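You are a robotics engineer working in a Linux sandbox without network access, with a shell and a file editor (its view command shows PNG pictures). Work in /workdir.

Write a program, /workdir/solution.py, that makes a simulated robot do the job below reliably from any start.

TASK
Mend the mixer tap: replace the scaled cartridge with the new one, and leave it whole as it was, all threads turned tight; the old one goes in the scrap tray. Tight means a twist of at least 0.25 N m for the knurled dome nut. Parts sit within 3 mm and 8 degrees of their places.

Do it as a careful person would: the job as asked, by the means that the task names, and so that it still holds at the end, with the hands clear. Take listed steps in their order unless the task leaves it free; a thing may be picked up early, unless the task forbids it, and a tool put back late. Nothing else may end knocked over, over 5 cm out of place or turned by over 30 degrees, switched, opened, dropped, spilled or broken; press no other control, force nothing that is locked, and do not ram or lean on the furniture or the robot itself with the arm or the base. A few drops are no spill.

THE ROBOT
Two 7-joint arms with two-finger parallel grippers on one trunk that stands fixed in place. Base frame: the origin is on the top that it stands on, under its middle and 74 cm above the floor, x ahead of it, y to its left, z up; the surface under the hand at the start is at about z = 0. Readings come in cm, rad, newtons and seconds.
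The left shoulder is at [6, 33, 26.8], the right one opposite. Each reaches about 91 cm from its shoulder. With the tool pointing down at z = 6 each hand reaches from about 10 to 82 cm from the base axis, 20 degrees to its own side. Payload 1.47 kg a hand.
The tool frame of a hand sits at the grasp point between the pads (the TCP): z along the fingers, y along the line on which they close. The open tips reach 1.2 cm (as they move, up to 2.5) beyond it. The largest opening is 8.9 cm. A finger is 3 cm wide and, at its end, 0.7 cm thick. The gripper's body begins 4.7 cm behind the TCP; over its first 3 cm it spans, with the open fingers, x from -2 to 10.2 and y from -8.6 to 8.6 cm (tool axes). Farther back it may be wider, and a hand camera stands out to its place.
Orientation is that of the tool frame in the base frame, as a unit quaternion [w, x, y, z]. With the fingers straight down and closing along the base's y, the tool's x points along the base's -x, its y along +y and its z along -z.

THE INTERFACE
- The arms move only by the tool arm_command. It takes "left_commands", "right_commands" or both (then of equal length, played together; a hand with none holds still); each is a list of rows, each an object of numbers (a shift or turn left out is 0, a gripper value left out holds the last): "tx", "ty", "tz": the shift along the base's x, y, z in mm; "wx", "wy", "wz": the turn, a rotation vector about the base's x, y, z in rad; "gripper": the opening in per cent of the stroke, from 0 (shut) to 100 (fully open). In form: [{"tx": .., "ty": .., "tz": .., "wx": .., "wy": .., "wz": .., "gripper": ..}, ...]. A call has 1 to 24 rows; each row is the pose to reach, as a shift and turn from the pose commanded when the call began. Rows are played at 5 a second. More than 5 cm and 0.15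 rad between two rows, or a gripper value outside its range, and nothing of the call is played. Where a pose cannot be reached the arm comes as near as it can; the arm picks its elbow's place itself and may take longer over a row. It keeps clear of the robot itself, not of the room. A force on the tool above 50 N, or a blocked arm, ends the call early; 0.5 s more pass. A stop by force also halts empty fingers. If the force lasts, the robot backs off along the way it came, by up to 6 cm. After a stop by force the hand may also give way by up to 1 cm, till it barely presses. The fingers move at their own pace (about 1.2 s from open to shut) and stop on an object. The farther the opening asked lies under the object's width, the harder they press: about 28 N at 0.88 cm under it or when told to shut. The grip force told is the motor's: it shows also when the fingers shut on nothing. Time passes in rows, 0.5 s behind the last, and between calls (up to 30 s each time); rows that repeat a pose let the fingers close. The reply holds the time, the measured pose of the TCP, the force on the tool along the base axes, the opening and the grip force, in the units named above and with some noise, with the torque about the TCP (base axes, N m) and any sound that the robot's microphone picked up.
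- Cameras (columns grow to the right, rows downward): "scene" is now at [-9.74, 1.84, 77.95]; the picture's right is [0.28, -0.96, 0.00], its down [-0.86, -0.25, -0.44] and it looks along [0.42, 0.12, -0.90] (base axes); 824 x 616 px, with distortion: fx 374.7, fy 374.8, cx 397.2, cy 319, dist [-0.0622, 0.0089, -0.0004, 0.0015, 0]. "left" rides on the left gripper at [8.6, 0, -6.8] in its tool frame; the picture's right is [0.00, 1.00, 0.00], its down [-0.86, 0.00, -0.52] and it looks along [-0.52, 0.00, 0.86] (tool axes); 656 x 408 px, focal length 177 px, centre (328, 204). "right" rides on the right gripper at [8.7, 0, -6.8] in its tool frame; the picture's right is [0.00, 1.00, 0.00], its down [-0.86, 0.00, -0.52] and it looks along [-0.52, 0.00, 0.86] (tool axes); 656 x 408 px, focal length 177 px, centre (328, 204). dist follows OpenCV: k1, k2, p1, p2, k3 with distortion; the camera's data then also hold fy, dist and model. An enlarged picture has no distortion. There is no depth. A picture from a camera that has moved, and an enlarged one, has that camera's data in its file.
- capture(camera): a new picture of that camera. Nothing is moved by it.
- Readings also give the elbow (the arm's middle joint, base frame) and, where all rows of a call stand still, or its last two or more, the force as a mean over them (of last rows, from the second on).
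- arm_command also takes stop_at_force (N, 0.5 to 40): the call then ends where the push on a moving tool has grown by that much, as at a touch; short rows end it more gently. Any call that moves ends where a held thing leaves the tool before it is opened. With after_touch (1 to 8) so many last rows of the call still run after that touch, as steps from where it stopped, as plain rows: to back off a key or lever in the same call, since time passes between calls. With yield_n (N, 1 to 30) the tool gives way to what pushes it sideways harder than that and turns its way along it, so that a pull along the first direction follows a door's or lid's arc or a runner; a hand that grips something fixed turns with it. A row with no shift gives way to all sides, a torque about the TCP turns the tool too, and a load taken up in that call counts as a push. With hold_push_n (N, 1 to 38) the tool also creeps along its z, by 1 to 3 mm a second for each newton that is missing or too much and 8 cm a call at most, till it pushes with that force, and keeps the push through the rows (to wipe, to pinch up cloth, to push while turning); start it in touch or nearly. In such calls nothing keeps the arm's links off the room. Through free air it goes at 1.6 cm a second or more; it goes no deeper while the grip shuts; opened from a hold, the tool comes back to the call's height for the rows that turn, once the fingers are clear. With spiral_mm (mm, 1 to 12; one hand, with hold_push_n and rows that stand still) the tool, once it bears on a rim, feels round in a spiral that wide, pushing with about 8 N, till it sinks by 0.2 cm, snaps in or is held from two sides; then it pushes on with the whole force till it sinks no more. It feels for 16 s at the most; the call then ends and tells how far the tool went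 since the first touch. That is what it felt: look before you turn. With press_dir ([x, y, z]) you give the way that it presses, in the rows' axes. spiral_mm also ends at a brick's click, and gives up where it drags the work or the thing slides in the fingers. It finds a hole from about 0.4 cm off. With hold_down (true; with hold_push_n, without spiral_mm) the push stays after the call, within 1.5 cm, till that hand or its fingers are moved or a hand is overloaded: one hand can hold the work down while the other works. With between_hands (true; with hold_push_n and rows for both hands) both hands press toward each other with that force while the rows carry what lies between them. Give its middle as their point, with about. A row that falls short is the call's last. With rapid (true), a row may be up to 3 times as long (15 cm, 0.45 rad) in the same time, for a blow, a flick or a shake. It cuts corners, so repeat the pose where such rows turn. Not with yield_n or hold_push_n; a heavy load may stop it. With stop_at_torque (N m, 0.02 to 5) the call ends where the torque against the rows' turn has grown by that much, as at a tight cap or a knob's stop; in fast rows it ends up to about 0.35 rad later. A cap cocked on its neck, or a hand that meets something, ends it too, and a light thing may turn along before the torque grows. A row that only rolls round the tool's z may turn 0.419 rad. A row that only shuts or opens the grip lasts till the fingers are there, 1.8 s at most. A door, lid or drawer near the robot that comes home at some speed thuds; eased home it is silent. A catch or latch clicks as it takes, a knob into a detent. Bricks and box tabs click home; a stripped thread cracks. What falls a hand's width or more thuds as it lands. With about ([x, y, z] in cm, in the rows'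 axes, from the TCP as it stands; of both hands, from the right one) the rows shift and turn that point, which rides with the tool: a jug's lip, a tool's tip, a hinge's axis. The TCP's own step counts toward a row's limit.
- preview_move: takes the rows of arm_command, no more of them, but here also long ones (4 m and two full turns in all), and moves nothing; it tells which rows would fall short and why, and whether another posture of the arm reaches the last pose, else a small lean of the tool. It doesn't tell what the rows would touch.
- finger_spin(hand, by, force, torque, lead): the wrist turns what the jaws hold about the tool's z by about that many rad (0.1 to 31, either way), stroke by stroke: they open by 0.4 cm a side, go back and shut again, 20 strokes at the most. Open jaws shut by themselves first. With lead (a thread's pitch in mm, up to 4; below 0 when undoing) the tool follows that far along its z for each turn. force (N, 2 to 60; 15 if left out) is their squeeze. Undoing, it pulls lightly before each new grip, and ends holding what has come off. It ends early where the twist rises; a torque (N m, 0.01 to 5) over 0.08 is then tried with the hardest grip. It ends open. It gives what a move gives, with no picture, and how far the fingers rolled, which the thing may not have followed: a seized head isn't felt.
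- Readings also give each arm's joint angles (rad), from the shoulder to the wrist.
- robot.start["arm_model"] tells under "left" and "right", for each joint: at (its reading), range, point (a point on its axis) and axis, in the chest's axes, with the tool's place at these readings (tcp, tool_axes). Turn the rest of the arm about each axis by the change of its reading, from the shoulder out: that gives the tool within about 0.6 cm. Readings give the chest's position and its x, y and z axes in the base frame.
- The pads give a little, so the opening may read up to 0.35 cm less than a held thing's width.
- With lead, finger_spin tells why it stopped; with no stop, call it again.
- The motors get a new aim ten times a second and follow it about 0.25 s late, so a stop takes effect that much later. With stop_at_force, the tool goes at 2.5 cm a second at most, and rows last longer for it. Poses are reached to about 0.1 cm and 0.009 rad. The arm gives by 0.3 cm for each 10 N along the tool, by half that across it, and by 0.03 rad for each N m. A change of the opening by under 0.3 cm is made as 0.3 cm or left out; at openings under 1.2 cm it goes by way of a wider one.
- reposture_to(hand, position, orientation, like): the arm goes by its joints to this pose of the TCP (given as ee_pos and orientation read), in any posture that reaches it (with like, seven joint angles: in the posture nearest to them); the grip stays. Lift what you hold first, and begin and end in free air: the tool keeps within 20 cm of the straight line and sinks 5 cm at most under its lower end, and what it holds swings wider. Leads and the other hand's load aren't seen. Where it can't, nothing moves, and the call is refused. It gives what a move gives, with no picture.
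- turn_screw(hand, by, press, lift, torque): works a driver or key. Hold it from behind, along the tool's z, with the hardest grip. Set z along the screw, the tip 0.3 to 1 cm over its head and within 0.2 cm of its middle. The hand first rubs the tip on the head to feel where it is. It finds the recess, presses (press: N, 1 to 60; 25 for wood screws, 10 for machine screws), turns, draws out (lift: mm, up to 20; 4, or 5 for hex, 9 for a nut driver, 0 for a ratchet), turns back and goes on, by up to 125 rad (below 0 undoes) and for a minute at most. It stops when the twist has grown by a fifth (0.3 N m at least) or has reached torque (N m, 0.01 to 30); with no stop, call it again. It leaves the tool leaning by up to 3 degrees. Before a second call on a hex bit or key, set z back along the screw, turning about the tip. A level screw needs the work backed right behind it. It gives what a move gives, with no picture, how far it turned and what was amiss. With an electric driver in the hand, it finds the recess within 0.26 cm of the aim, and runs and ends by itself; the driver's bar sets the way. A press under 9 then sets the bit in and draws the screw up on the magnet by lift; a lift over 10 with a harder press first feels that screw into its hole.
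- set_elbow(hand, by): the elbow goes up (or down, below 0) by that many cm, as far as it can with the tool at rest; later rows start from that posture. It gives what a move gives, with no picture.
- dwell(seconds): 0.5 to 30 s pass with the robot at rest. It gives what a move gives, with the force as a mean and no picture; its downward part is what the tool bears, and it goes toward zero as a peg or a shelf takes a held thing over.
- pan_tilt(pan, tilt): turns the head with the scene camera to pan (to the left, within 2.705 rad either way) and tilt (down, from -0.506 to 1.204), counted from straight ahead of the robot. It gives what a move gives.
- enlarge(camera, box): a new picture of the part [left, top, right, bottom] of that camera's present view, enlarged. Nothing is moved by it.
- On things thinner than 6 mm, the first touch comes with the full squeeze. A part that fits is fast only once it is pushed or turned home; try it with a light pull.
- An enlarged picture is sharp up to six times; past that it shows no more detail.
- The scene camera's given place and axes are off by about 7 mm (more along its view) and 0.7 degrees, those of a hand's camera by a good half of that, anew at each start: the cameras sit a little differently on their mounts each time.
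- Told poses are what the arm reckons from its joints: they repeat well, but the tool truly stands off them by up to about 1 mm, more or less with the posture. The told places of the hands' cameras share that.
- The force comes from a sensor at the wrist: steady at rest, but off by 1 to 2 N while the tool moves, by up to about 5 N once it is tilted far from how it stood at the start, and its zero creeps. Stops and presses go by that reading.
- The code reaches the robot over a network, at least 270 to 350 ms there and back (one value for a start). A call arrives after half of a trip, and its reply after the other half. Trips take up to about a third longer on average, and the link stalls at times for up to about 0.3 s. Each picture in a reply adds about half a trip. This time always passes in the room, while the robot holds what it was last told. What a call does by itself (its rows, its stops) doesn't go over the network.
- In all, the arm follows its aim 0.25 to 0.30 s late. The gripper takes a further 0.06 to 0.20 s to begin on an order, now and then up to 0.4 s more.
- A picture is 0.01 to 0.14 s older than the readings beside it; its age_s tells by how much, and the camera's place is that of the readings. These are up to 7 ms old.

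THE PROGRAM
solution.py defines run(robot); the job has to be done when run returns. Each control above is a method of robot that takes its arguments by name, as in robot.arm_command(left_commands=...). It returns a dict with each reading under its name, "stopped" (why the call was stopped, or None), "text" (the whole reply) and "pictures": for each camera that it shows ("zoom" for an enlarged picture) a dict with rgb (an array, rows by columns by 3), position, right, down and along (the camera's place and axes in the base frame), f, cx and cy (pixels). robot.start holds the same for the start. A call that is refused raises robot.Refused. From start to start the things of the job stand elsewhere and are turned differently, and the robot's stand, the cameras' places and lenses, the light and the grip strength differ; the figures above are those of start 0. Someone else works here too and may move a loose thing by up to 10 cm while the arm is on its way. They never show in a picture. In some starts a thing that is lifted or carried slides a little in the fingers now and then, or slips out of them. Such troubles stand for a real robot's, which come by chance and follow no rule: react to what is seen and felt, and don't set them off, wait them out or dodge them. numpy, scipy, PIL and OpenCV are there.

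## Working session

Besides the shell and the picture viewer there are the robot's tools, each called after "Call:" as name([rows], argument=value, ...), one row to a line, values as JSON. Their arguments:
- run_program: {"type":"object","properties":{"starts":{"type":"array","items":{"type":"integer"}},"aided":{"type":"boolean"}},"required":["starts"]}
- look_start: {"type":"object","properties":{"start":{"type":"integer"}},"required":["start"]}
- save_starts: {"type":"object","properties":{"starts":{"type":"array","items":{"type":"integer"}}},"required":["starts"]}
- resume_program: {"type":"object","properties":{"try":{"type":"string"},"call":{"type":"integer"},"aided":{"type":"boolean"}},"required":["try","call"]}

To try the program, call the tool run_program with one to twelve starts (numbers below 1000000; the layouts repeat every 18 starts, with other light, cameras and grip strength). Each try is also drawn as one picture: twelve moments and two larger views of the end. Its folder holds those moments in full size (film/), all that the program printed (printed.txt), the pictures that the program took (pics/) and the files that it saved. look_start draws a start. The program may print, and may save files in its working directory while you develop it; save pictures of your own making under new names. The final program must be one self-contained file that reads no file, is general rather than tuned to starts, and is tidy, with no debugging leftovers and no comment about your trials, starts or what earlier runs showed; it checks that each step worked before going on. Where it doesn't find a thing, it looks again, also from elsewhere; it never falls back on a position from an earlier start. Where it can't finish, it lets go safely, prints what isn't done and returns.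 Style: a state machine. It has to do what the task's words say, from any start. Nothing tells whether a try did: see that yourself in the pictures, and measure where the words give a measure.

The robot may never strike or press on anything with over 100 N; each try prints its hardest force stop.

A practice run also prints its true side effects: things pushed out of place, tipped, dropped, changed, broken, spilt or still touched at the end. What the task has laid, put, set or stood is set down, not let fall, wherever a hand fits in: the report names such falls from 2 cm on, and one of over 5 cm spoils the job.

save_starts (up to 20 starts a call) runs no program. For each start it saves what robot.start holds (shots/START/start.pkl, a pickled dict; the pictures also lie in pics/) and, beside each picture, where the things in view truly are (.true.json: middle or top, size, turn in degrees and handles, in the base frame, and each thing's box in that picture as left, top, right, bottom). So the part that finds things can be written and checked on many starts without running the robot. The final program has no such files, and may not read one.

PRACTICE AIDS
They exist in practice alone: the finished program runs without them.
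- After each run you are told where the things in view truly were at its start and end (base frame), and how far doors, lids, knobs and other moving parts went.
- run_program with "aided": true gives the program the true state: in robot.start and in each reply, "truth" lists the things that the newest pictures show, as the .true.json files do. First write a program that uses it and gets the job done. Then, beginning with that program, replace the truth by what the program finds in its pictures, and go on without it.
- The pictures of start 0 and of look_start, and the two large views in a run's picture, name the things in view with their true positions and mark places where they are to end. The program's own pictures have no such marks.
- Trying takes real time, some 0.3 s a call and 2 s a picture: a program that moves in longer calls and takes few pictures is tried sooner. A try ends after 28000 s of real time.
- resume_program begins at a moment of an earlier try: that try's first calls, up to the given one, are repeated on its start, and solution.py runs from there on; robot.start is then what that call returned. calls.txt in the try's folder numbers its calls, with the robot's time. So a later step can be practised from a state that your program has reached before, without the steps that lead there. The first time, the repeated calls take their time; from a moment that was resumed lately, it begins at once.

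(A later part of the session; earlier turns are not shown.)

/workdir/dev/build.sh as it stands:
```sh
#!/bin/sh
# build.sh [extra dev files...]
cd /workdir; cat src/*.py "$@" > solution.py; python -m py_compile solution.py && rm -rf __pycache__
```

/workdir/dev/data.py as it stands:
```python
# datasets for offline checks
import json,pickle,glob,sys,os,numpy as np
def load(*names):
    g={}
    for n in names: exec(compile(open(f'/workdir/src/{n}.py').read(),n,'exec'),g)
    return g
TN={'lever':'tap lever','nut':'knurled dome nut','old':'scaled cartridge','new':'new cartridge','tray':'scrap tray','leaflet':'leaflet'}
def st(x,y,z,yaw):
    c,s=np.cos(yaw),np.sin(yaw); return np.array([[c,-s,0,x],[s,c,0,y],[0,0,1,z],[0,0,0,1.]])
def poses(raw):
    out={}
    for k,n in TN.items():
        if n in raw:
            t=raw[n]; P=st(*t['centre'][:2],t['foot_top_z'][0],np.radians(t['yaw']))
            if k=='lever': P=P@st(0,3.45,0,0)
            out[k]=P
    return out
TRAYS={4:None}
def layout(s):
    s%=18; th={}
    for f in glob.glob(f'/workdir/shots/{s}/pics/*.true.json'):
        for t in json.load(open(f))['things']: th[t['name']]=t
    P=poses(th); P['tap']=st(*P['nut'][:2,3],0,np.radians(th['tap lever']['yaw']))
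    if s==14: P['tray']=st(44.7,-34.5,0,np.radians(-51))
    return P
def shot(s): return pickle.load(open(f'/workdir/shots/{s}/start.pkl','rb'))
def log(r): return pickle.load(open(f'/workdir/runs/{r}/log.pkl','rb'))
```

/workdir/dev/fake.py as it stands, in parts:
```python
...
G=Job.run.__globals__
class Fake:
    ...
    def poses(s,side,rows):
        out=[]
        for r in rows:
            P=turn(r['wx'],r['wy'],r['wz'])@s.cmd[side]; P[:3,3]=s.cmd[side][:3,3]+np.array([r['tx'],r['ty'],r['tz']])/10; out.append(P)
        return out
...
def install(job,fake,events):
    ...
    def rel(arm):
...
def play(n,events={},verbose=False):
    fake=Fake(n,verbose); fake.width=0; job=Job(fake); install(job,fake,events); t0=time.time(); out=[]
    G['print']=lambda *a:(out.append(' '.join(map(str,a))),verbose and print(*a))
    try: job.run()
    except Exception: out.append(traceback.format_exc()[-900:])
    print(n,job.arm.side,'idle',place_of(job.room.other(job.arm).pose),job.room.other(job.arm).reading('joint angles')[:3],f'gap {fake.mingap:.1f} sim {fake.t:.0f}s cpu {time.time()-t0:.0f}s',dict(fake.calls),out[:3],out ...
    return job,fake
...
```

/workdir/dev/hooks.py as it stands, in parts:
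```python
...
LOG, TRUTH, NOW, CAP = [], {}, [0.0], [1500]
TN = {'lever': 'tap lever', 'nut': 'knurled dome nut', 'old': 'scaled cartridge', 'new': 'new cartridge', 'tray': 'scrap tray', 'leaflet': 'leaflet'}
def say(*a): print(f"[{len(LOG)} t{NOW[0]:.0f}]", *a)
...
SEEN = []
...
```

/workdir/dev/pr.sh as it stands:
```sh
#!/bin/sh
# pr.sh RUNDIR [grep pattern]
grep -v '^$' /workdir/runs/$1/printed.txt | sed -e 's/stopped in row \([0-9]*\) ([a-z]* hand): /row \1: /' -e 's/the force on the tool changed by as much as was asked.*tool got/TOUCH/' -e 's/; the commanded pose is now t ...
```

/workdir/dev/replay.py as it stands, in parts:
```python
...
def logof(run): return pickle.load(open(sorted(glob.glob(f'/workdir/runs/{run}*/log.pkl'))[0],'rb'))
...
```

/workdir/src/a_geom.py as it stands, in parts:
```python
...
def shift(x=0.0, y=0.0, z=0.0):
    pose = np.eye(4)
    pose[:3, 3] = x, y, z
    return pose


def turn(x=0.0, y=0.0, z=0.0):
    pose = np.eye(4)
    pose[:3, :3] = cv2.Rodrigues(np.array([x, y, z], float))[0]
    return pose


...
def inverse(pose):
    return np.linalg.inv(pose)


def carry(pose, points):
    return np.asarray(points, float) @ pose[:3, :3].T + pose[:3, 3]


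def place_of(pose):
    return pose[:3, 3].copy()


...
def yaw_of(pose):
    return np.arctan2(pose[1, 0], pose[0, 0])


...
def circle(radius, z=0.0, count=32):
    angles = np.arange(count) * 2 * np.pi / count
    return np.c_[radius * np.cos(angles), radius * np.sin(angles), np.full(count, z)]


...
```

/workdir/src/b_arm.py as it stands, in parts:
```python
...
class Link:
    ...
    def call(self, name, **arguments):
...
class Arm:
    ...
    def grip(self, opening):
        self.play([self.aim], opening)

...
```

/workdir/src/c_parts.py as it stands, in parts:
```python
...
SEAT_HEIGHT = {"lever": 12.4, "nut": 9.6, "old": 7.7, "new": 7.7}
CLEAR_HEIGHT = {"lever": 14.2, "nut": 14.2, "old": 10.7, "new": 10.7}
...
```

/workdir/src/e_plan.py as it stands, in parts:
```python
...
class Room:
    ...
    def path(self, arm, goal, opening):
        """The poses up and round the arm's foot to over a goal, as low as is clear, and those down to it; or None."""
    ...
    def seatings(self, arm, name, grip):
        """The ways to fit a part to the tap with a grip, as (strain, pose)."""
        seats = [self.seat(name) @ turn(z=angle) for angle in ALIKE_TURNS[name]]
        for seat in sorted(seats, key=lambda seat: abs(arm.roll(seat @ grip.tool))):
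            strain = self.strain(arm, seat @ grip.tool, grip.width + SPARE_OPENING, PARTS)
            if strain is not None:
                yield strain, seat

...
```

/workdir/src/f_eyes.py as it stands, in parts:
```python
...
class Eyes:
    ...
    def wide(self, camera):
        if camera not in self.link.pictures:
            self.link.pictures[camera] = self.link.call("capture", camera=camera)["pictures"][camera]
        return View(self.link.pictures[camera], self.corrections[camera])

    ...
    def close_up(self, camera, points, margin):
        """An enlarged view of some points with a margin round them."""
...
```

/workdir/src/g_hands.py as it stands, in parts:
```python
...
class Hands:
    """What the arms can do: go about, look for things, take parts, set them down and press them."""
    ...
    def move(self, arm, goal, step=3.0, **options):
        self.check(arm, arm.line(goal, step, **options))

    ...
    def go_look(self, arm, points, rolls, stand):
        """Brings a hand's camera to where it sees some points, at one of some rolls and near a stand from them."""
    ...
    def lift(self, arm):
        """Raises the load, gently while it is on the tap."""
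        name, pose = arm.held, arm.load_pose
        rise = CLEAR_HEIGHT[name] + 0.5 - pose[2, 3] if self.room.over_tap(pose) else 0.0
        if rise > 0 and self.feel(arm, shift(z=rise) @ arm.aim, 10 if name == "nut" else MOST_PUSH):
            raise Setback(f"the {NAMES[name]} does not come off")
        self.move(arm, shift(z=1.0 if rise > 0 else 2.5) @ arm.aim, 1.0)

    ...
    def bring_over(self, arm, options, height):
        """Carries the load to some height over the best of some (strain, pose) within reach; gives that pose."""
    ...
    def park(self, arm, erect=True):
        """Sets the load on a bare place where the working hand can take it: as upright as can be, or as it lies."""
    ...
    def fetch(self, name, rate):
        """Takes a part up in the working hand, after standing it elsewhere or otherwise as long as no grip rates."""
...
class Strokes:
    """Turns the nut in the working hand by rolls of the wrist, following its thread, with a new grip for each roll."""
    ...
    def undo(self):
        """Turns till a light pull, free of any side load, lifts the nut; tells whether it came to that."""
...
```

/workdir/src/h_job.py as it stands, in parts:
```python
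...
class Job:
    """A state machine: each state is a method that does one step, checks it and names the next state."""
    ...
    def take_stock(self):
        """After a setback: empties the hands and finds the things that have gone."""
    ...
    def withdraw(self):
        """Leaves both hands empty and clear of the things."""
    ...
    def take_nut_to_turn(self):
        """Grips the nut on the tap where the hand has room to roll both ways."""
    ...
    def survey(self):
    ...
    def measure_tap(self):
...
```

View /workdir/dev/m.png

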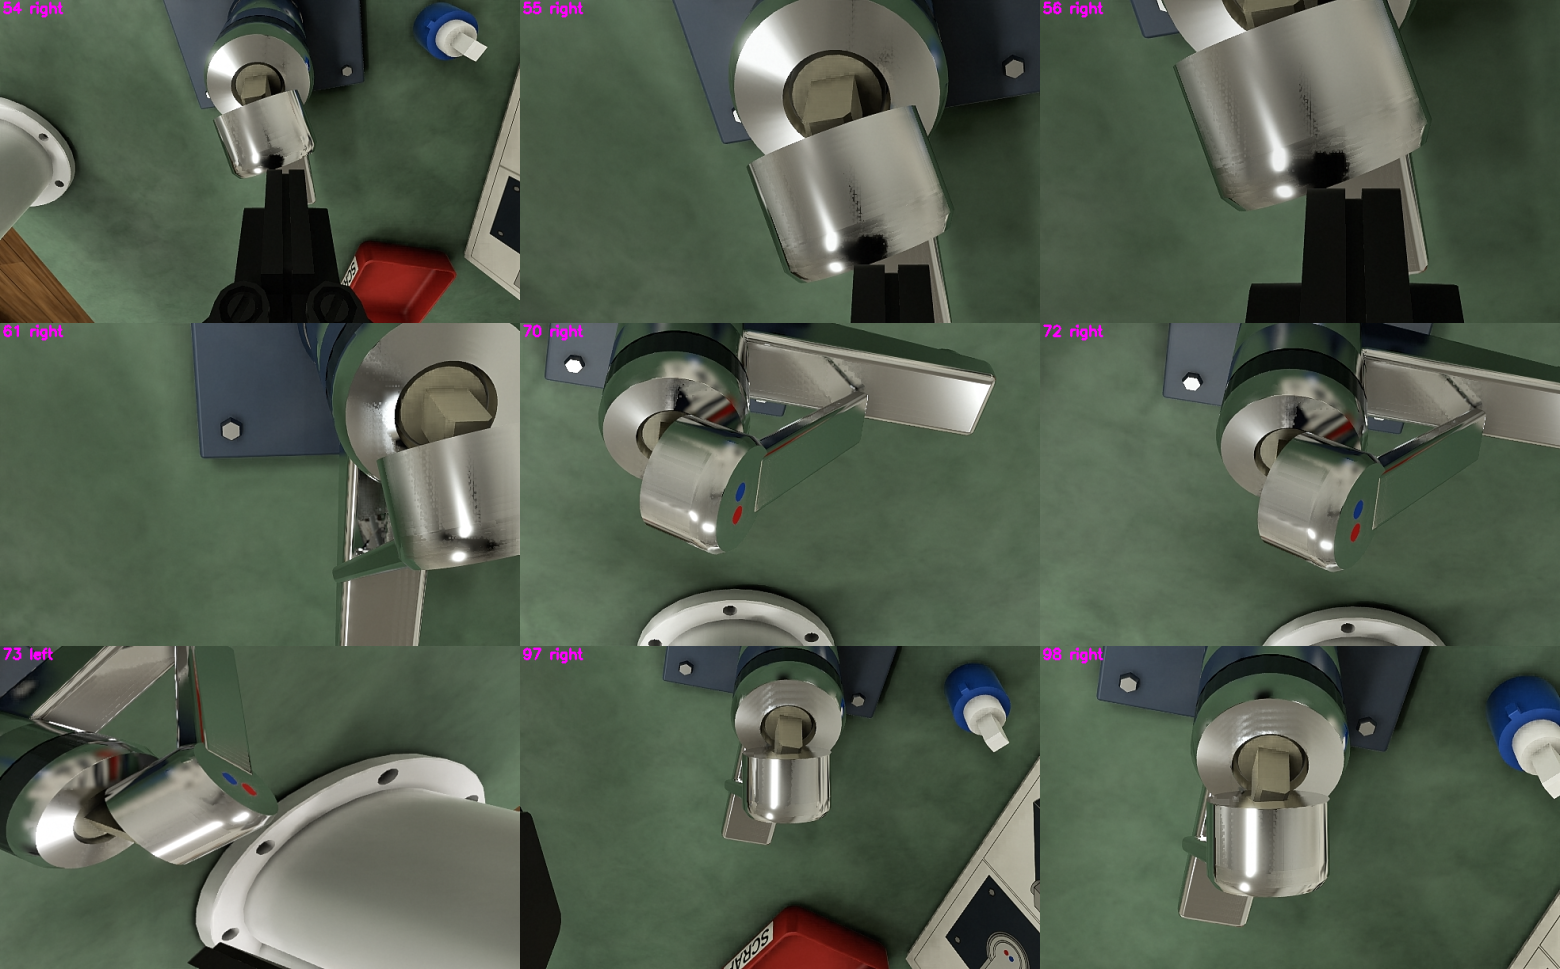

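```bash
cd /workdir/dev; cat > slips.py <<'E'
import replay,glob,numpy as np,os,sys
np.set_printoptions(precision=1,suppress=True,linewidth=200,legacy='1.25')
for d in sorted(glob.glob('/workdir/runs/0*')):
    name=os.path.basename(d)
    if name[:3]<'016' or name[:3] in('026',) or not os.path.exists(d+'/log.pkl') or (len(sys.argv)>1 and name[:3]<sys.argv[1]): continue
    txt=open(d+'/printed.txt').read()
    if 'slipped' not in txt and 'shifted' not in txt: continue
    L=replay.pickle.load(open(d+'/log.pkl','rb'))
    for i,(n,a,r) in enumerate(L):
        if 'left the tool' in (r.get('stopped') or ''):
            side=a.get('hand') or ('left' if 'left_commands' in a else 'right'); k=i-1
            while k>0 and not(L[k][0]=='arm_command' and side+'_commands' in L[k][1] and L[k][1][side+'_commands'][-1].get('gripper')==0): k-=1
            g=L[k][2]; p0,p=np.array(g[side+'_ee_pos']),np.array(r[side+'_ee_pos']); w=g[side+'_grip_width']
            tn='tap lever' if 3.6<w<4.1 else 'knurled dome nut' if w>5 else 'cartridge'
            T=[t for e in L[i:i+40] for t in e[2].get('truth',[]) if tn in t['name']]
            tap=[t for t in L[0][2].get('truth',[]) if t['name']=='knurled dome nut']
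            print(name,i,tn,'grip at',p0,'lost at',p-p0,f"dt {r['t']-g['t']:.1f}",'tap',tap and tap[0]['centre'][:2],'->',list({(t['name'][:3],tuple(t['centre']),t.get('tilt')) for t in T})[:2])
E
python slips.py | cut -c1-260
```

```text
022_start10 215 knurled dome nut grip at [20.1 23.   2.7] lost at [-0.1 -0.1  3.2] dt 2.8 tap [18.0, 10.0] -> [('knu', (18.1, 9.9, 16.8), 0), ('knu', (18.0, 9.9, 18.4), 0)]
023_start47 113 knurled dome nut grip at [ 33.9 -22.6  12.7] lost at [0.  0.  5.6] dt 13.9 tap [34.0, -22.6] -> [('knu', (33.9, -22.6, 11.5), 0), ('knu', (33.9, -22.5, 16.9), 0)]
025_start28 134 knurled dome nut grip at [17.9 10.1 12.7] lost at [0.5 2.6 8.6] dt 16.1 tap [18.0, 10.0] -> [('knu', (20.1, 22.9, 8.8), 0), ('knu', (18.0, 10.1, 12.5), 0)]
025_start28 213 cartridge grip at [11.   1.1  7. ] lost at [0.1 0.1 2.5] dt 1.9 tap [18.0, 10.0] -> [('new', (10.9, 1.1, 5.7), 0), ('sca', (24.5, -11.8, 3.7), 0)]
025_start28 233 cartridge grip at [10.8  1.1  7. ] lost at [ 1.1  1.7 13.6] dt 3.8 tap [18.0, 10.0] -> [('new', (8.3, 2.4, 3.3), 0), ('sca', (24.5, -11.8, 3.7), 0)]
027_start10 55 tap lever grip at [18.   9.9 15.2] lost at [9.  3.  4.8] dt 5.8 tap [18.0, 10.0] -> [('tap', (25.9, 0.5, 1.1), 21), ('tap', (26.7, 2.0, 1.0), 22)]
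027_start7 119 tap lever grip at [42.5 34.8  2.8] lost at [0.1 0.  3.1] dt 2.9 tap [33.9, 22.6] -> [('tap', (46.3, 35.0, 4.2), 0), ('tap', (48.8, 41.2, 1.3), 175)]
027_start7 139 tap lever grip at [42.9 34.8  2.8] lost at [-0.1  0.   7.6] dt 3.4 tap [33.9, 22.6] -> [('tap', (46.1, 35.0, 4.5), 67), ('tap', (46.5, 40.0, 13.6), 117)]
027_start7 276 cartridge grip at [39.7 45.2  7. ] lost at [-3.6 -2.2  8. ] dt 3.5 tap [33.9, 22.6] -> [('new', (36.0, 43.0, 10.7), 1), ('sca', (33.9, 22.6, 11.0), 0)]
029_start112 236 knurled dome nut grip at [32.1 47.   2.6] lost at [-0.  -0.1 11.9] dt 3.7 tap [33.9, 22.6] -> [('knu', (33.9, 22.6, 11.5), 0), ('knu', (33.9, 22.5, 18.4), 1)]
029_start114 48 tap lever grip at [19.9 -8.6 15.1] lost at [ 2.1 -0.9  4.8] dt 5.2 tap [19.8, -8.5] -> [('tap', (22.0, -11.1, 11.7), 61)]
```

```bash
cd /workdir/dev; cat > x23.py <<'E'

# staged drops over the tap: samples how parts come to rest, and practises the recovery
CAP[0] = 2100
def truth_of(job, name):
    for cam in (job.arm.side, 'scene'):
        job.link.pictures.pop(cam, None); job.eyes.wide(cam)
        if TN[name] in TRUTH: return TRUTH[TN[name]]
def views(job):
    tap, arm = job.room.poses['tap'], job.arm; points = carry(tap, np.r_[circle(8, 0, 8), circle(5, 15, 8)] + [0, -2, 0]); first = len(LOG)
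    for roll in (-1.9, -0.6, 0.6, 1.9):
        if job.hands.go_look(arm, points, roll + np.array([0, 0.3, -0.3]), [4, 0, 27]):
            job.eyes.close_up(arm.side, points, 2.0); SEEN.append(('view', len(LOG) - 1, [arm.side], dict(job.room.poses), {}, dict(job.eyes.corrections), []))
    say('VIEWS', first, len(LOG))
def get(job, name):
    for visit in range(4):
        try:
            job.take_stock()
            job.hands.fetch(name, lambda grip: next(job.room.seatings(job.arm, name, grip), [None])[0] if grip.square else None)
            return True
        except Setback as e: say('Setback', e)
    say('FAILED', name)
def drop(job, name, rng):
    room, arm, hands = job.room, job.arm, job.hands
    r, a = rng.uniform(0, 5.5), rng.uniform(0, 6.28); h = CLEAR_HEIGHT[name] - SEAT_HEIGHT[name] + rng.uniform(1.5, 4.5)
    options = [(s, shift(r * np.cos(a), r * np.sin(a), h) @ p @ turn(z=rng.normal() * 0.3)) for s, p in room.seatings(arm, name, arm.hold)]
    hands.bring_over(arm, options, 0.0); at = arm.load_pose
    arm.grip(arm.opening + rng.choice([0.35, 0.7])); arm.play([arm.aim] * 3); arm.grip(0)
    room.last_seen[name], arm.held, arm.hold = at, None, None; job.link.call('dwell', seconds=2.0)
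    if arm.opening > 0.4: arm.grip(arm.opening + 2); say('still between the fingers'); hands.move(arm, shift(z=4) @ arm.aim)
    t = truth_of(job, name); rel = t and carry(inverse(room.poses['tap']), t['centre'])
    say('DROP', name, carry(inverse(room.poses['tap']), place_of(at)), '->', rel, t and (t.get('tilt'), t['foot_top_z'], round(t['yaw'] - np.degrees(yaw_of(room.poses['tap'])))))
    if t is None or np.hypot(*rel[:2]) < 13: views(job)
_outlooks = Hands.outlooks
Hands.outlooks = lambda s, near: itertools.islice(_outlooks(s, near), 4 if 'tap' in s.room.poses else 99)
def main(robot):
    rng = np.random.default_rng(int(robot.start['pictures']['scene']['rgb'].sum()) + SEED)
    job = Job(robot); job.survey(); job.measure_tap(); first = rng.choice(3, p=FIRST); say('first', first)
    for k, name in enumerate(('lever', 'nut', 'old')):
        if name == 'nut':
            job.take_nut_to_turn(); Strokes(job.hands, 1).undo(); job.hands.lift(job.arm)
        elif not get(job, name): return
        for _ in range(0 if k < first else 3 if k < 2 else 9):
            try: drop(job, name, rng)
            except Setback as e: say('Setback in drop', e)
            if not get(job, name): return
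            say('RECOVERED', name)
        job.hands.park(job.arm)
    job.withdraw()
SEED, FIRST = 0, [0.45, 0.35, 0.2]
E
cat > q7.py <<'E'
from fake import *
G.update(CAP=[0],say=lambda *a:print(*a),off=lambda n,P:place_of(P),LOG=[],SEEN=[],TRUTH={},TN={'lever':1,'nut':2,'old':3})
exec(open(sys.argv[1]).read(),G)
fake=Fake(int(sys.argv[2]),False); fake.width=0; job=Job(fake); install(job,fake,{}); G['Job']=lambda r:job
G['main'](fake)
E
python q7.py x23.py 3 2>&1 | tail -22 | cut -c1-200; cd ..; dev/build.sh dev/hooks.py dev/x23.py
```

```text
RECOVERED old
DROP old [ 1.64  1.87 12.38] -> None None
VIEWS 0 0
RECOVERED old
DROP old [-1.97  0.81 12.26] -> None None
VIEWS 0 0
RECOVERED old
DROP old [-1.49  2.59 12.91] -> None None
VIEWS 0 0
RECOVERED old
DROP old [ 3.13  2.86 12.47] -> None None
VIEWS 0 0
RECOVERED old
DROP old [-0.23 -0.77 14.16] -> None None
VIEWS 0 0
RECOVERED old
DROP old [ 1.06 -1.7  14.77] -> None None
VIEWS 0 0
RECOVERED old
DROP old [-0.01 -0.89 13.66] -> None None
VIEWS 0 0
RECOVERED old
```

Call:
run_program(starts=[1,2,3,4,6,8,9,11,12,13,16,17], aided=true)

```text
start 1: the program ran to its end; ended at 401 s after 244 calls; force stops 0; side effects: mx worn was dropped, not set down; picture: runs/030_start1/film.png
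truly, at the start (base frame, cm): new cartridge middle [21.1, 26.3, 3.3], turned -143.0 degrees; knurled dome nut middle [33.9, 22.6, 10.9], turned -45.0 degrees; tap lever middle [31.5, 20.2, 14.1], turned -45.0 degrees; scrap top [20.8, 10.5, 0.4], turned -53.0 degrees; leaflet middle [52.7, 6.1, 13.3], turned -130.0 degrees; scrap tray middle [20.8, 10.5, 1.5], turned -53.0 degrees
truly, at the end (base frame, cm): new cartridge middle [21.1, 26.3, 3.3], turned -143.0 degrees; knurled dome nut middle [33.9, 45.0, 1.3], turned -15.0 degrees; tap lever middle [46.0, 35.0, 1.7], turned -87.0 degrees; scaled cartridge middle [25.4, 17.2, 1.7], turned 28.0 degrees; scrap top [20.7, 10.4, 0.4], turned -52.0 degrees
  0.02] -1deg truetilt 90 BAD
[172 t283]   examine old scene merit 0.46 at [27.57 14.09  1.73] yaw -153 tilt 90 | err [ 1.29 -0.54  0.  ] -1deg truetilt 90 BAD
[173 t283]   examine old right merit 0.20 at [-9.97 -4.72  1.73] yaw -106 tilt 90 | err [-38.3  -21.36   0.  ] 46deg truetilt 90 BAD
[173 t283]   seek old merit 0.61
[178 t298]   examine old left merit 0.51 at [26.89 14.22  1.74] yaw -153 tilt 90 | err [ 0.61 -0.4   0.01] -1deg truetilt 90 BAD
[210 t346]   calibrated right 8 tap [33.95 22.6   0.  ] -45.0 [33.9, 45.0, 1.3] -87.0 [0.13 0.17 0.61] [0.41 0.14 0.37]
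[215 t358] Setback the scaled cartridge lies where no hand can take it
[215 t358] == take_stock cpu 28
[225 t372] Setback the scaled cartridge lies where no hand can take it
[225 t372] == take_stock cpu 30
[235 t387] Setback the scaled cartridge lies where no hand can take it
[235 t387] == take_stock cpu 31
[245 t401] Setback the scaled cartridge lies where no hand can take it
[245 t401] FAILED old
[245 t401] END cpu 32

start 2: the program ran to its end; ended at 483 s after 296 calls; force stops 0; side effects: none; picture: runs/030_start2/film.png
truly, at the start (base frame, cm): new cartridge middle [11.0, 1.2, 3.3], turned 122.0 degrees; knurled dome nut middle [18.0, 15.0, 10.9], turned 0.0 degrees; tap lever middle [18.0, 11.5, 14.1], turned 0.0 degrees; scrap top [18.8, -15.9, 0.4], turned -118.0 degrees; leaflet middle [49.8, 3.4, 13.3], turned -103.0 degrees; scrap tray middle [18.8, -15.9, 1.5], turned -118.0 degrees
truly, at the end (base frame, cm): new cartridge middle [10.7, 1.0, 3.3], turned 121.0 degrees; knurled dome nut middle [18.0, 15.0, 10.9], turned 0.0 degrees; tap lever middle [6.4, 5.3, 1.3], turned -101.0 degrees; scaled cartridge middle [18.0, 15.0, 11.0], turned 0.0 degrees; scrap top [18.8, -15.9, 0.4], turned -118.0 degrees; scrap tray middle [18.8, -15.9, 1.5], turned -118.0 degrees
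7   -9.72   1.3 ] (176, [-0.8, 3.4], -101)
[206 t342] == take_stock cpu 53
[210 t342]   examine lever right merit 0.05 at [17.98 15.03 12.16] yaw 2 tilt 0 | err [11.58  6.31 12.96] 103deg truetilt 176 BAD
[211 t342]   examine lever right merit 0.70 at [2.97 6.13 2.69] yaw -101 tilt 175 | err [0.12 0.44 0.8 ] 0deg truetilt 176 BAD
[211 t342]   seek lever merit 0.70
[215 t356]   examine lever right merit 0.87 at [2.95 6.1  2.7 ] yaw -101 tilt 175 | err [0.1  0.38 0.81] 0deg truetilt 176 BAD
[248 t403]   calibrated left 8 tap [18.09 15.02 -0.  ] -0.1 [18.0, 15.0, 10.9] -101.0 [ 0.45  0.26 -0.58] [0.24 0.06 0.33]
[255 t418] Setback the lever lies where no hand can take it
[255 t418] == take_stock cpu 66
[269 t440] Setback the lever lies where no hand can take it
[269 t440] == take_stock cpu 68
[283 t461] Setback the lever lies where no hand can take it
[283 t461] == take_stock cpu 70
[297 t483] Setback the lever lies where no hand can take it
[297 t483] FAILED lever
[297 t483] END cpu 72

start 3: the program ran to its end; ended at 281 s after 186 calls; force stops 0; side effects: mx nut is still touched; picture: runs/030_start3/film.png
truly, at the start (base frame, cm): new cartridge middle [15.7, 23.6, 3.3], turned -70.0 degrees; knurled dome nut middle [23.0, 15.0, 10.9], turned 0.0 degrees; tap lever middle [23.0, 11.5, 14.1], turned 0.0 degrees; scrap top [29.2, -13.9, 0.4], turned -87.0 degrees; leaflet middle [53.1, 4.7, 13.3], turned -69.0 degrees; scrap tray middle [29.2, -13.9, 1.5], turned -87.0 degrees
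truly, at the end (base frame, cm): new cartridge middle [15.7, 23.6, 3.3], turned -70.0 degrees; knurled dome nut middle [-6.8, 3.5, 2.5], turned 150.0 degrees; tap lever middle [34.0, 0.9, 1.7], turned -9.0 degrees; scaled cartridge middle [23.0, 15.0, 11.0], turned 0.0 degrees; scrap top [29.2, -13.9, 0.4], turned -87.0 degrees; leaflet middle [53.1, 4.7, 13.3], turned -69.0 degrees; scrap tray middle [29.2, -13.9, 1.5], turned -87.0 degrees
7 22.76  2.55] yaw 105 tilt 180 | err [22.27 19.26  1.19] -0deg truetilt 115 BAD
[187 t275]   seek nut merit 0.19
Traceback (most recent call last):
  File "solution.py", line 2081, in run
    try: main(robot)
         ~~~~^^^^^^^
  File "solution.py", line 2130, in main
    if not get(job, name): return
           ~~~^^^^^^^^^^^
  File "solution.py", line 2102, in get
    job.take_stock()
    ~~~~~~~~~~~~~~^^
  File "solution.py", line 2050, in new
    r = old(s, *a, **k)
  File "solution.py", line 1826, in take_stock
    self.hands.find(name)
    ~~~~~~~~~~~~~~~^^^^^^
  File "solution.py", line 1511, in find
    room.poses[name] = sighting.pose if sighting.merit > CREDIBLE else self.search(name, expected)
                                                                       ~~~~~~~~~~~^^^^^^^^^^^^^^^^
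  File "solution.py", line 1504, in search
    raise Impasse(f"the {NAMES[name]} is nowhere to be seen")
<run_path>.Impasse: the dome nut is nowhere to be seen

[187 t275] END cpu 32

start 4: the program ran to its end; ended at 249 s after 158 calls; force stops 0; side effects: none; picture: runs/030_start4/film.png
truly, at the start (base frame, cm): new cartridge middle [18.6, 25.5, 3.3], turned -87.0 degrees; knurled dome nut middle [33.9, 22.6, 10.9], turned -45.0 degrees; tap lever middle [31.5, 20.2, 14.1], turned -45.0 degrees; scrap top [17.7, -7.7, 0.4], turned -137.0 degrees; leaflet middle [50.4, 11.0, 13.3], turned -129.0 degrees
truly, at the end (base frame, cm): new cartridge middle [16.3, 36.2, 3.3], turned 152.0 degrees; knurled dome nut middle [33.9, 22.6, 10.9], turned -45.0 degrees; tap lever middle [4.7, 14.6, 1.6], turned -146.0 degrees; scaled cartridge middle [33.9, 22.6, 11.0], turned -45.0 degrees; scrap top [17.7, -7.7, 0.4], turned -137.0 degrees; scrap tray middle [17.7, -7.7, 1.5], turned -137.0 degrees
   examine lever left merit 0.25 at [ 8.55 14.96  1.88] yaw -145 tilt 90 | err [0.07 0.58 0.78] 1deg truetilt 90 BAD
Traceback (most recent call last):
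  File "solution.py", line 2081, in run
    try: main(robot)
         ~~~~^^^^^^^
  File "solution.py", line 2130, in main
    if not get(job, name): return
           ~~~^^^^^^^^^^^
  File "solution.py", line 2102, in get
    job.take_stock()
    ~~~~~~~~~~~~~~^^
  File "solution.py", line 2050, in new
    r = old(s, *a, **k)
  File "solution.py", line 1826, in take_stock
    self.hands.find(name)
    ~~~~~~~~~~~~~~~^^^^^^
  File "solution.py", line 1511, in find
    room.poses[name] = sighting.pose if sighting.merit > CREDIBLE else self.search(name, expected)
                                                                       ~~~~~~~~~~~^^^^^^^^^^^^^^^^
  File "solution.py", line 1504, in search
    raise Impasse(f"the {NAMES[name]} is nowhere to be seen")
<run_path>.Impasse: the lever is nowhere to be seen

[159 t248] END cpu 58

start 6: the program ran to its end; ended at 175 s after 106 calls; force stops 0; side effects: none; picture: runs/030_start6/film.png
truly, at the start (base frame, cm): new cartridge middle [30.7, -1.2, 3.3], turned 9.0 degrees; knurled dome nut middle [19.8, -8.5, 10.9], turned 45.0 degrees; tap lever middle [22.2, -10.9, 14.1], turned 45.0 degrees; scrap top [49.8, -26.6, 0.4], turned -67.0 degrees; leaflet middle [48.1, 4.2, 13.3], turned -50.0 degrees; scrap tray middle [49.8, -26.6, 1.5], turned -67.0 degrees
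truly, at the end (base frame, cm): new cartridge middle [30.7, -1.2, 3.3], turned 9.0 degrees; knurled dome nut middle [19.8, -8.5, 10.9], turned 45.0 degrees; tap lever middle [32.7, -11.9, 1.6], turned -9.0 degrees; scaled cartridge middle [19.8, -8.5, 11.0], turned 45.0 degrees; scrap top [49.8, -26.6, 0.4], turned -67.0 degrees; leaflet middle [48.1, 4.2, 13.3], turned -50.0 degrees; scrap tray middle [49.8, -26.6, 1.5], turned -67.0 degrees
mine lever right merit 0.09 at [ 22.37 -11.27   0.73] yaw 67 tilt 22 | err [-6.72 -0.73  0.82] 76deg truetilt 90 BAD
Traceback (most recent call last):
  File "solution.py", line 2081, in run
    try: main(robot)
         ~~~~^^^^^^^
  File "solution.py", line 2130, in main
    if not get(job, name): return
           ~~~^^^^^^^^^^^
  File "solution.py", line 2102, in get
    job.take_stock()
    ~~~~~~~~~~~~~~^^
  File "solution.py", line 2050, in new
    r = old(s, *a, **k)
  File "solution.py", line 1826, in take_stock
    self.hands.find(name)
    ~~~~~~~~~~~~~~~^^^^^^
  File "solution.py", line 1511, in find
    room.poses[name] = sighting.pose if sighting.merit > CREDIBLE else self.search(name, expected)
                                                                       ~~~~~~~~~~~^^^^^^^^^^^^^^^^
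  File "solution.py", line 1504, in search
    raise Impasse(f"the {NAMES[name]} is nowhere to be seen")
<run_path>.Impasse: the lever is nowhere to be seen

[107 t174] END cpu 46

start 8: the program ran to its end; ended at 538 s after 338 calls; force stops 0; side effects: none; picture: runs/030_start8/film.png
truly, at the start (base frame, cm): new cartridge middle [23.6, 12.4, 3.3], turned -132.0 degrees; knurled dome nut middle [33.9, 22.6, 10.9], turned -45.0 degrees; tap lever middle [31.5, 20.2, 14.1], turned -45.0 degrees; scrap top [25.1, -2.2, 0.4], turned -51.0 degrees; leaflet middle [60.5, 14.3, 13.3], turned -116.0 degrees; scrap tray middle [25.1, -2.2, 1.5], turned -51.0 degrees
truly, at the end (base frame, cm): new cartridge middle [23.6, 12.4, 3.3], turned -132.0 degrees; knurled dome nut middle [34.0, 45.1, 1.3], turned -46.0 degrees; tap lever middle [46.0, 35.1, 1.7], turned -87.0 degrees; scaled cartridge middle [35.0, 21.6, 14.0], turned 148.0 degrees; scrap top [25.1, -2.2, 0.4], turned -51.0 degrees; scrap tray middle [25.1, -2.2, 1.5], turned -51.0 degrees; leaflet middle [60.5, 14.3, 13.3], turned -116.0 degrees
21  0.97] yaw -166 tilt 0 | err [ 3.06 -4.38 -9.73] 46deg truetilt 0 BAD
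[339 t530]   seek old merit 0.29
Traceback (most recent call last):
  File "solution.py", line 2081, in run
    try: main(robot)
         ~~~~^^^^^^^
  File "solution.py", line 2130, in main
    if not get(job, name): return
           ~~~^^^^^^^^^^^
  File "solution.py", line 2102, in get
    job.take_stock()
    ~~~~~~~~~~~~~~^^
  File "solution.py", line 2050, in new
    r = old(s, *a, **k)
  File "solution.py", line 1826, in take_stock
    self.hands.find(name)
    ~~~~~~~~~~~~~~~^^^^^^
  File "solution.py", line 1511, in find
    room.poses[name] = sighting.pose if sighting.merit > CREDIBLE else self.search(name, expected)
                                                                       ~~~~~~~~~~~^^^^^^^^^^^^^^^^
  File "solution.py", line 1504, in search
    raise Impasse(f"the {NAMES[name]} is nowhere to be seen")
<run_path>.Impasse: the scaled cartridge is nowhere to be seen

[339 t530] END cpu 49

start 9: the program ran to its end; ended at 261 s after 177 calls; force stops 0; side effects: none; picture: runs/030_start9/film.png
truly, at the start (base frame, cm): new cartridge middle [46.5, -27.2, 3.3], turned -11.0 degrees; knurled dome nut middle [34.0, -22.6, 10.9], turned 45.0 degrees; tap lever middle [36.4, -25.1, 14.1], turned 45.0 degrees; scrap top [47.4, -52.1, 0.4], turned -56.0 degrees; leaflet middle [50.9, 5.7, 13.3], turned -37.0 degrees
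truly, at the end (base frame, cm): new cartridge middle [46.5, -27.1, 3.3], turned -12.0 degrees; knurled dome nut middle [34.0, -22.6, 10.9], turned 45.0 degrees; tap lever middle [44.1, -30.8, 1.6], turned 173.0 degrees; scaled cartridge middle [34.0, -22.6, 10.9], turned 45.0 degrees; scrap top [47.4, -52.1, 0.4], turned -56.0 degrees; leaflet middle [52.2, 8.1, 13.3], turned -33.0 degrees
 err [ 1.23 -0.44  0.79] -101deg truetilt 90 BAD
[109 t152]   examine lever scene merit 0.48 at [ 42.79 -29.16   2.69] yaw -117 tilt 175 | err [1.96 0.07 0.8 ] 70deg truetilt 90 BAD
[110 t152]   examine lever scene merit 0.30 at [ 72.37 -23.41   2.71] yaw -111 tilt 176 | err [31.69  6.24  0.83] 76deg truetilt 90 BAD
[110 t152]   seek lever merit 0.48
[114 t170]   examine lever right merit 0.49 at [ 47.52 -33.05   1.9 ] yaw 127 tilt 94 | err [ 0.26 -0.25  0.65] -46deg truetilt 90 BAD
[144 t213]   calibrated left 8 tap [ 34.05 -22.65  -0.  ] 44.5 [34.0, -22.6, 10.9] 173.0 [ 0.24  0.13 -0.23] [ 0.19 -0.03  0.53]
[148 t221] Setback the lever lies where no hand can take it
[148 t221] == take_stock cpu 36
[158 t234] Setback the lever lies where no hand can take it
[158 t234] == take_stock cpu 37
[168 t248] Setback the lever lies where no hand can take it
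[168 t248] == take_stock cpu 38
[178 t261] Setback the lever lies where no hand can take it
[178 t261] FAILED lever
[178 t261] END cpu 39

start 11: the program ran to its end; ended at 284 s after 181 calls; force stops 0; side effects: none; picture: runs/030_start11/film.png
truly, at the start (base frame, cm): new cartridge middle [48.5, -52.0, 3.3], turned -138.0 degrees; knurled dome nut middle [34.0, -22.6, 10.9], turned 45.0 degrees; tap lever middle [36.4, -25.1, 14.1], turned 45.0 degrees; scrap top [55.0, -33.9, 0.4], turned -28.0 degrees; leaflet middle [49.9, -0.1, 13.3], turned -47.0 degrees; scrap tray middle [55.0, -33.9, 1.5], turned -28.0 degrees
truly, at the end (base frame, cm): new cartridge middle [48.5, -52.0, 3.3], turned -138.0 degrees; knurled dome nut middle [34.0, -22.6, 10.9], turned 45.0 degrees; tap lever middle [48.5, -12.4, 4.5], turned -8.0 degrees; scaled cartridge middle [34.0, -22.6, 11.0], turned 45.0 degrees; scrap top [55.0, -33.9, 0.4], turned -28.0 degrees
err [-34.79  41.36   0.79] -1deg truetilt 90 BAD
[112 t170]   examine lever right merit 0.39 at [ 59.39 -32.49   2.1 ] yaw 78 tilt 104 | err [  8.72 -17.2    0.53] 86deg truetilt 90 BAD
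[113 t170]   examine lever right merit 0.21 at [ 37.45 -26.01   1.  ] yaw 135 tilt 0 | err [ -8.55 -11.11   1.8 ] 143deg truetilt 90 BAD
[113 t170]   seek lever merit 0.39
[118 t187]   examine lever right merit 0.56 at [ 60.85 -33.36   1.94] yaw 72 tilt 102 | err [ 10.14 -18.06   0.43] 80deg truetilt 90 BAD
[148 t232]   calibrated left 8 tap [ 34.   -22.62   0.  ] 44.6 [34.0, -22.6, 10.9] -8.0 [0.3  0.04 0.74] [0.61 0.1  0.72]
[152 t242] Setback the lever lies where no hand can take it
[152 t242] == take_stock cpu 46
[162 t256] Setback the lever lies where no hand can take it
[162 t256] == take_stock cpu 47
[172 t270] Setback the lever lies where no hand can take it
[172 t270] == take_stock cpu 48
[182 t284] Setback the lever lies where no hand can take it
[182 t284] FAILED lever
[182 t284] END cpu 49

start 12: the program ran to its end; ended at 597 s after 386 calls; force stops 0; side effects: mx lever on the floor; picture: runs/030_start12/film.png
truly, at the start (base frame, cm): new cartridge middle [27.8, -19.1, 3.3], turned 55.0 degrees; knurled dome nut middle [23.0, -5.0, 10.9], turned 0.0 degrees; tap lever middle [23.0, -8.5, 14.1], turned 0.0 degrees; scrap top [20.8, -38.7, 0.4], turned -105.0 degrees; leaflet middle [49.8, 0.8, 13.3], turned -92.0 degrees; scrap tray middle [20.8, -38.7, 1.5], turned -105.0 degrees
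truly, at the end (base frame, cm): new cartridge middle [27.8, -19.1, 3.3], turned 55.0 degrees; knurled dome nut middle [23.0, -5.0, 10.9], turned 0.0 degrees; tap lever middle [-31.0, -72.2, -72.7], turned -95.0 degrees; scaled cartridge middle [23.0, -5.0, 11.0], turned 0.0 degrees; scrap top [20.8, -38.7, 0.4], turned -105.0 degrees; leaflet middle [49.8, 0.8, 13.3], turned -92.0 degrees
ne lever right merit 0.12 at [15.01 35.36  1.89] yaw -59 tilt 90 | err [ 45.57 103.75  74.8 ] 36deg truetilt 176 BAD
Traceback (most recent call last):
  File "solution.py", line 2081, in run
    try: main(robot)
         ~~~~^^^^^^^
  File "solution.py", line 2130, in main
    if not get(job, name): return
           ~~~^^^^^^^^^^^
  File "solution.py", line 2102, in get
    job.take_stock()
    ~~~~~~~~~~~~~~^^
  File "solution.py", line 2050, in new
    r = old(s, *a, **k)
  File "solution.py", line 1826, in take_stock
    self.hands.find(name)
    ~~~~~~~~~~~~~~~^^^^^^
  File "solution.py", line 1511, in find
    room.poses[name] = sighting.pose if sighting.merit > CREDIBLE else self.search(name, expected)
                                                                       ~~~~~~~~~~~^^^^^^^^^^^^^^^^
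  File "solution.py", line 1504, in search
    raise Impasse(f"the {NAMES[name]} is nowhere to be seen")
<run_path>.Impasse: the lever is nowhere to be seen

[387 t596] END cpu 82

start 13: the program ran to its end; ended at 229 s after 154 calls; force stops 0; side effects: none; picture: runs/030_start13/film.png
truly, at the start (base frame, cm): new cartridge middle [20.2, -29.8, 3.3], turned -167.0 degrees; knurled dome nut middle [19.8, -8.5, 10.9], turned 45.0 degrees; tap lever middle [22.2, -10.9, 14.1], turned 45.0 degrees; scrap top [36.3, -39.7, 0.4], turned -79.0 degrees; leaflet middle [36.8, 6.1, 13.3], turned -25.0 degrees; scrap tray middle [36.3, -39.7, 1.5], turned -79.0 degrees
truly, at the end (base frame, cm): new cartridge middle [20.2, -29.8, 3.3], turned -167.0 degrees; knurled dome nut middle [19.8, -8.5, 10.9], turned 45.0 degrees; tap lever middle [25.7, -2.8, 2.2], turned -178.0 degrees; scaled cartridge middle [19.8, -8.5, 11.0], turned 45.0 degrees; scrap top [36.3, -39.7, 0.4], turned -79.0 degrees; leaflet middle [38.0, 7.7, 13.3], turned -28.0 degrees
amine lever right merit 0.38 at [25.93 -0.47  0.72] yaw -3 tilt 22 | err [ 0.21 -1.48  1.  ] 175deg truetilt 164 BAD
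Traceback (most recent call last):
  File "solution.py", line 2081, in run
    try: main(robot)
         ~~~~^^^^^^^
  File "solution.py", line 2130, in main
    if not get(job, name): return
           ~~~^^^^^^^^^^^
  File "solution.py", line 2102, in get
    job.take_stock()
    ~~~~~~~~~~~~~~^^
  File "solution.py", line 2050, in new
    r = old(s, *a, **k)
  File "solution.py", line 1826, in take_stock
    self.hands.find(name)
    ~~~~~~~~~~~~~~~^^^^^^
  File "solution.py", line 1511, in find
    room.poses[name] = sighting.pose if sighting.merit > CREDIBLE else self.search(name, expected)
                                                                       ~~~~~~~~~~~^^^^^^^^^^^^^^^^
  File "solution.py", line 1504, in search
    raise Impasse(f"the {NAMES[name]} is nowhere to be seen")
<run_path>.Impasse: the lever is nowhere to be seen

[153 t229] END cpu 49

start 16: the program ran to its end; ended at 228 s after 175 calls; force stops 0; side effects: mx lever is still touched; picture: runs/030_start16/film.png
truly, at the start (base frame, cm): new cartridge middle [3.1, 14.3, 3.3], turned 132.0 degrees; knurled dome nut middle [26.9, 15.6, 10.9], turned -45.0 degrees; tap lever middle [24.4, 13.1, 14.1], turned -45.0 degrees; scrap top [12.5, -4.6, 0.4], turned -130.0 degrees; leaflet middle [52.8, 0.1, 13.3], turned -150.0 degrees; scrap tray middle [12.5, -4.6, 1.5], turned -130.0 degrees
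truly, at the end (base frame, cm): new cartridge middle [3.1, 14.3, 3.3], turned 132.0 degrees; knurled dome nut middle [26.9, 15.6, 10.9], turned -45.0 degrees; tap lever middle [23.9, -14.5, 3.8], turned -40.0 degrees; scaled cartridge middle [26.9, 15.6, 11.0], turned -45.0 degrees; scrap top [12.5, -4.6, 0.4], turned -130.0 degrees; scrap tray middle [12.5, -4.6, 1.5], turned -130.0 degrees; leaflet middle [52.8, 0.1, 13.3], turned -150.0 degrees
at its end (1 is at the shoulder); short by 4.6 cm and 0.0 rad; no clear posture reaches the last pose from h
[173 t223]    preview: right hand would fall short: row 16, 17, 18, 19, 20, 21, 22, 23, 24 (row 16: joint 4 at its end (1 is at the shoulder); short by 0.2 cm and 0.122 rad; no clear posture re
[174 t223]    preview: right hand would fall short: row 16, 17, 18, 19, 20, 21, 22, 23, 24 (row 16: joint 2, 4 at its end (1 is at the shoulder); short by 0.2 cm and 0.087 rad; another posture 
[175 t223]    preview: right hand would fall short: row 22, 23, 24 (row 22: joint 4 at its end (1 is at the shoulder); short by 5.2 cm and 0.0 rad; no clear posture reaches the last pose from h
[176 t223]    preview: right hand would fall short: row 16, 17, 18, 19, 20, 21, 22, 23, 24 (row 16: joint 2, 4 at its end (1 is at the shoulder); short by 0.1 cm and 0.087 rad; no clear posture
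[176 t223] Setback there is no way to bring the lever to its place
[176 t223] FAILED lever
[176 t223] END cpu 32

start 17: the program ran to its end; ended at 760 s after 452 calls; force stops 0; side effects: none; picture: runs/030_start17/film.png
truly, at the start (base frame, cm): new cartridge middle [22.4, -5.2, 3.3], turned -21.0 degrees; knurled dome nut middle [18.0, 10.0, 10.9], turned 0.0 degrees; tap lever middle [18.0, 6.5, 14.1], turned 0.0 degrees; scrap top [23.5, -18.8, 0.4], turned -57.0 degrees; leaflet middle [49.2, 2.0, 13.3], turned -94.0 degrees; scrap tray middle [23.5, -18.8, 1.5], turned -57.0 degrees
truly, at the end (base frame, cm): new cartridge middle [22.4, -5.2, 3.3], turned -21.0 degrees; knurled dome nut middle [39.4, -8.0, 2.7], turned 51.0 degrees; tap lever middle [32.0, 10.8, 1.7], turned -10.0 degrees; scaled cartridge middle [18.0, 10.0, 11.0], turned 0.0 degrees; scrap top [23.5, -18.8, 0.4], turned -57.0 degrees; scrap tray middle [23.5, -18.8, 1.5], turned -57.0 degrees; leaflet middle [50.6, 1.9, 13.3], turned -92.0 degrees
-30.01   2.59] yaw 0 tilt 180 | err [-41.19 -22.01   0.73] -0deg truetilt 41 BAD
[453 t753]   seek nut merit 0.18
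Traceback (most recent call last):
  File "solution.py", line 2081, in run
    try: main(robot)
         ~~~~^^^^^^^
  File "solution.py", line 2130, in main
    if not get(job, name): return
           ~~~^^^^^^^^^^^
  File "solution.py", line 2102, in get
    job.take_stock()
    ~~~~~~~~~~~~~~^^
  File "solution.py", line 2050, in new
    r = old(s, *a, **k)
  File "solution.py", line 1826, in take_stock
    self.hands.find(name)
    ~~~~~~~~~~~~~~~^^^^^^
  File "solution.py", line 1511, in find
    room.poses[name] = sighting.pose if sighting.merit > CREDIBLE else self.search(name, expected)
                                                                       ~~~~~~~~~~~^^^^^^^^^^^^^^^^
  File "solution.py", line 1504, in search
    raise Impasse(f"the {NAMES[name]} is nowhere to be seen")
<run_path>.Impasse: the dome nut is nowhere to be seen

[453 t753] END cpu 74
```

```bash
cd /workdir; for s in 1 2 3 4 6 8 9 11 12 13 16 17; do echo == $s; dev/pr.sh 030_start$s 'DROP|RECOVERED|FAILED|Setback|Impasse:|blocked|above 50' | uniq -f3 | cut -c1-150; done
```

```text
== 1
[144 t251] DROP old [-1.76 -1.49 13.4 ] -> [-2.26 -9.83  1.7 ] (90, [0.0, 3.5], 73)
[215 t358] Setback the scaled cartridge lies where no hand can take it
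[245 t401] FAILED old
== 2
[59 t92] DROP lever [ 0.91  3.54 17.28] -> [ 6.21 13.77  1.3 ] (176, [-0.8, 3.4], -24)
[148 t245] RECOVERED lever
[158 t263] DROP lever [ 0.34  0.51 18.05] -> [17.7  -8.44  1.3 ] (176, [-0.8, 3.4], -176)
[197 t326] RECOVERED lever
[206 t342] DROP lever [-1.82 -0.06 16.14] -> [-11.7   -9.72   1.3 ] (176, [-0.8, 3.4], -101)
[255 t418] Setback the lever lies where no hand can take it
[297 t483] FAILED lever
== 3
[129 t213] DROP nut [-4.47 -2.48 17.02] -> [-29.9  -11.59   2.6 ] (112, [-1.2, 6.3], 149)
<run_path>.Impasse: the dome nut is nowhere to be seen
== 4
[70 t104] DROP lever [ 0.52  1.86 17.91] -> [ 5.09 12.05  1.7 ] (0, [0.0, 3.4], 179)
[90 t136] RECOVERED lever
[100 t155] DROP lever [-0.81 -2.61 17.78] -> [-15.29 -26.25   1.6 ] (90, [-0.8, 4.0], -101)
<run_path>.Impasse: the lever is nowhere to be seen
== 6
[55 t90] DROP lever [ 0.2   0.04 17.06] -> [  6.63 -11.63   1.6 ] (90, [-0.8, 4.0], -55)
<run_path>.Impasse: the lever is nowhere to be seen
== 8
[148 t255] DROP old [-0.78 -5.4  13.66] -> [ 9.69 -3.87  1.7 ] (90, [-0.9, 4.4], -129)
[266 t433] RECOVERED old
[276 t449] DROP old [ 1.5  -0.01 14.94] -> [ 1.51 -0.01 14.  ] (0, [10.7, 17.2], 193)
<run_path>.Impasse: the scaled cartridge is nowhere to be seen
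== 9
[57 t88] DROP lever [ 3.24  0.54 18.35] -> [22.61 -5.13  1.7 ] (0, [0.0, 3.4], 57)
[74 t114] RECOVERED lever
[82 t126] DROP lever [-4.78 -2.68 16.05] -> [  1.44 -12.91   1.6 ] (90, [-0.8, 4.0], 128)
[148 t221] Setback the lever lies where no hand can take it
[178 t261] FAILED lever
== 11
[67 t100] DROP lever [ 4.99  1.06 17.59] -> [ 4.23 15.61  1.  ] (22, [-2.6, 4.6], -151)
[85 t134] RECOVERED lever
[94 t152] DROP lever [ 0.04  1.82 16.94] -> [17.45 -3.11  4.5 ] (90, [-0.8, 9.7], -53)
[152 t242] Setback the lever lies where no hand can take it
[182 t284] FAILED lever
== 12
[58 t91] DROP lever [-3.68 -3.1  16.91] -> [-13.37  -0.87   1.3 ] (176, [-0.8, 3.4], 67)
[201 t315] Setback the lever cannot be got into the right grip
[320 t486] RECOVERED lever
[330 t506] DROP lever [-2.22 -1.91 16.82] -> [-54.14 -67.13 -72.7 ] (176, [-74.8, -70.6], -95)
<run_path>.Impasse: the lever is nowhere to be seen
== 13
[60 t91] DROP lever [ 1.32  2.45 17.7 ] -> [ 8.12 -0.19  2.2 ] (164, [-1.0, 5.3], -223)
<run_path>.Impasse: the lever is nowhere to be seen
== 16
[60 t93] DROP lever [-3.06  3.15 17.29] -> [-4.57 14.55  1.3 ] (176, [-0.8, 3.4], 22)
[84 t125] Setback there is no way to bring the lever to its place
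[176 t223] FAILED lever
== 17
[127 t222] DROP nut [ 2.59 -2.76 17.16] -> [ 19.93 -12.5    1.3 ] (180, [0.0, 2.6], 96)
[359 t625] Setback the dome nut slipped out of the fingers
[397 t685] RECOVERED nut
[406 t699] DROP nut [ 1.25 -2.76 16.38] -> [ 21.44 -17.99   2.7 ] (41, [-0.7, 6.1], 51)
<run_path>.Impasse: the dome nut is nowhere to be seen
```

```bash
cd /workdir/dev; cat > q8.py <<'E'
from vis import *
import replay
for run in sys.argv[1:]:
    L=replay.logof(run); last=None; li=0
    for i,(n,a,r) in enumerate(L):
        for t in r.get('truth',[]):
            if t['name']=='leaflet':
                cur=(tuple(t['centre']),t['yaw'])
                if last and cur!=last: print(run,'leaflet',last,'->',cur,'between',li,i)
                last=cur; li=i
E
python q8.py 030_start9 030_start13 030_start17 030_start1 030_start11 029_start114
```

```text
030_start9 leaflet ((50.9, 5.7, 13.3), -37.0) -> ((52.2, 8.1, 13.3), -33.0) between 51 52
030_start13 leaflet ((36.8, 6.1, 13.3), -25.0) -> ((38.0, 7.7, 13.3), -28.0) between 54 55
030_start17 leaflet ((49.2, 2.0, 13.3), -94.0) -> ((50.5, 1.9, 13.3), -92.0) between 121 122
030_start17 leaflet ((50.5, 1.9, 13.3), -92.0) -> ((50.6, 1.9, 13.3), -92.0) between 401 402
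030_start11 leaflet ((49.9, -0.1, 13.3), -47.0) -> ((50.1, 0.0, 13.3), -47.0) between 88 89
```

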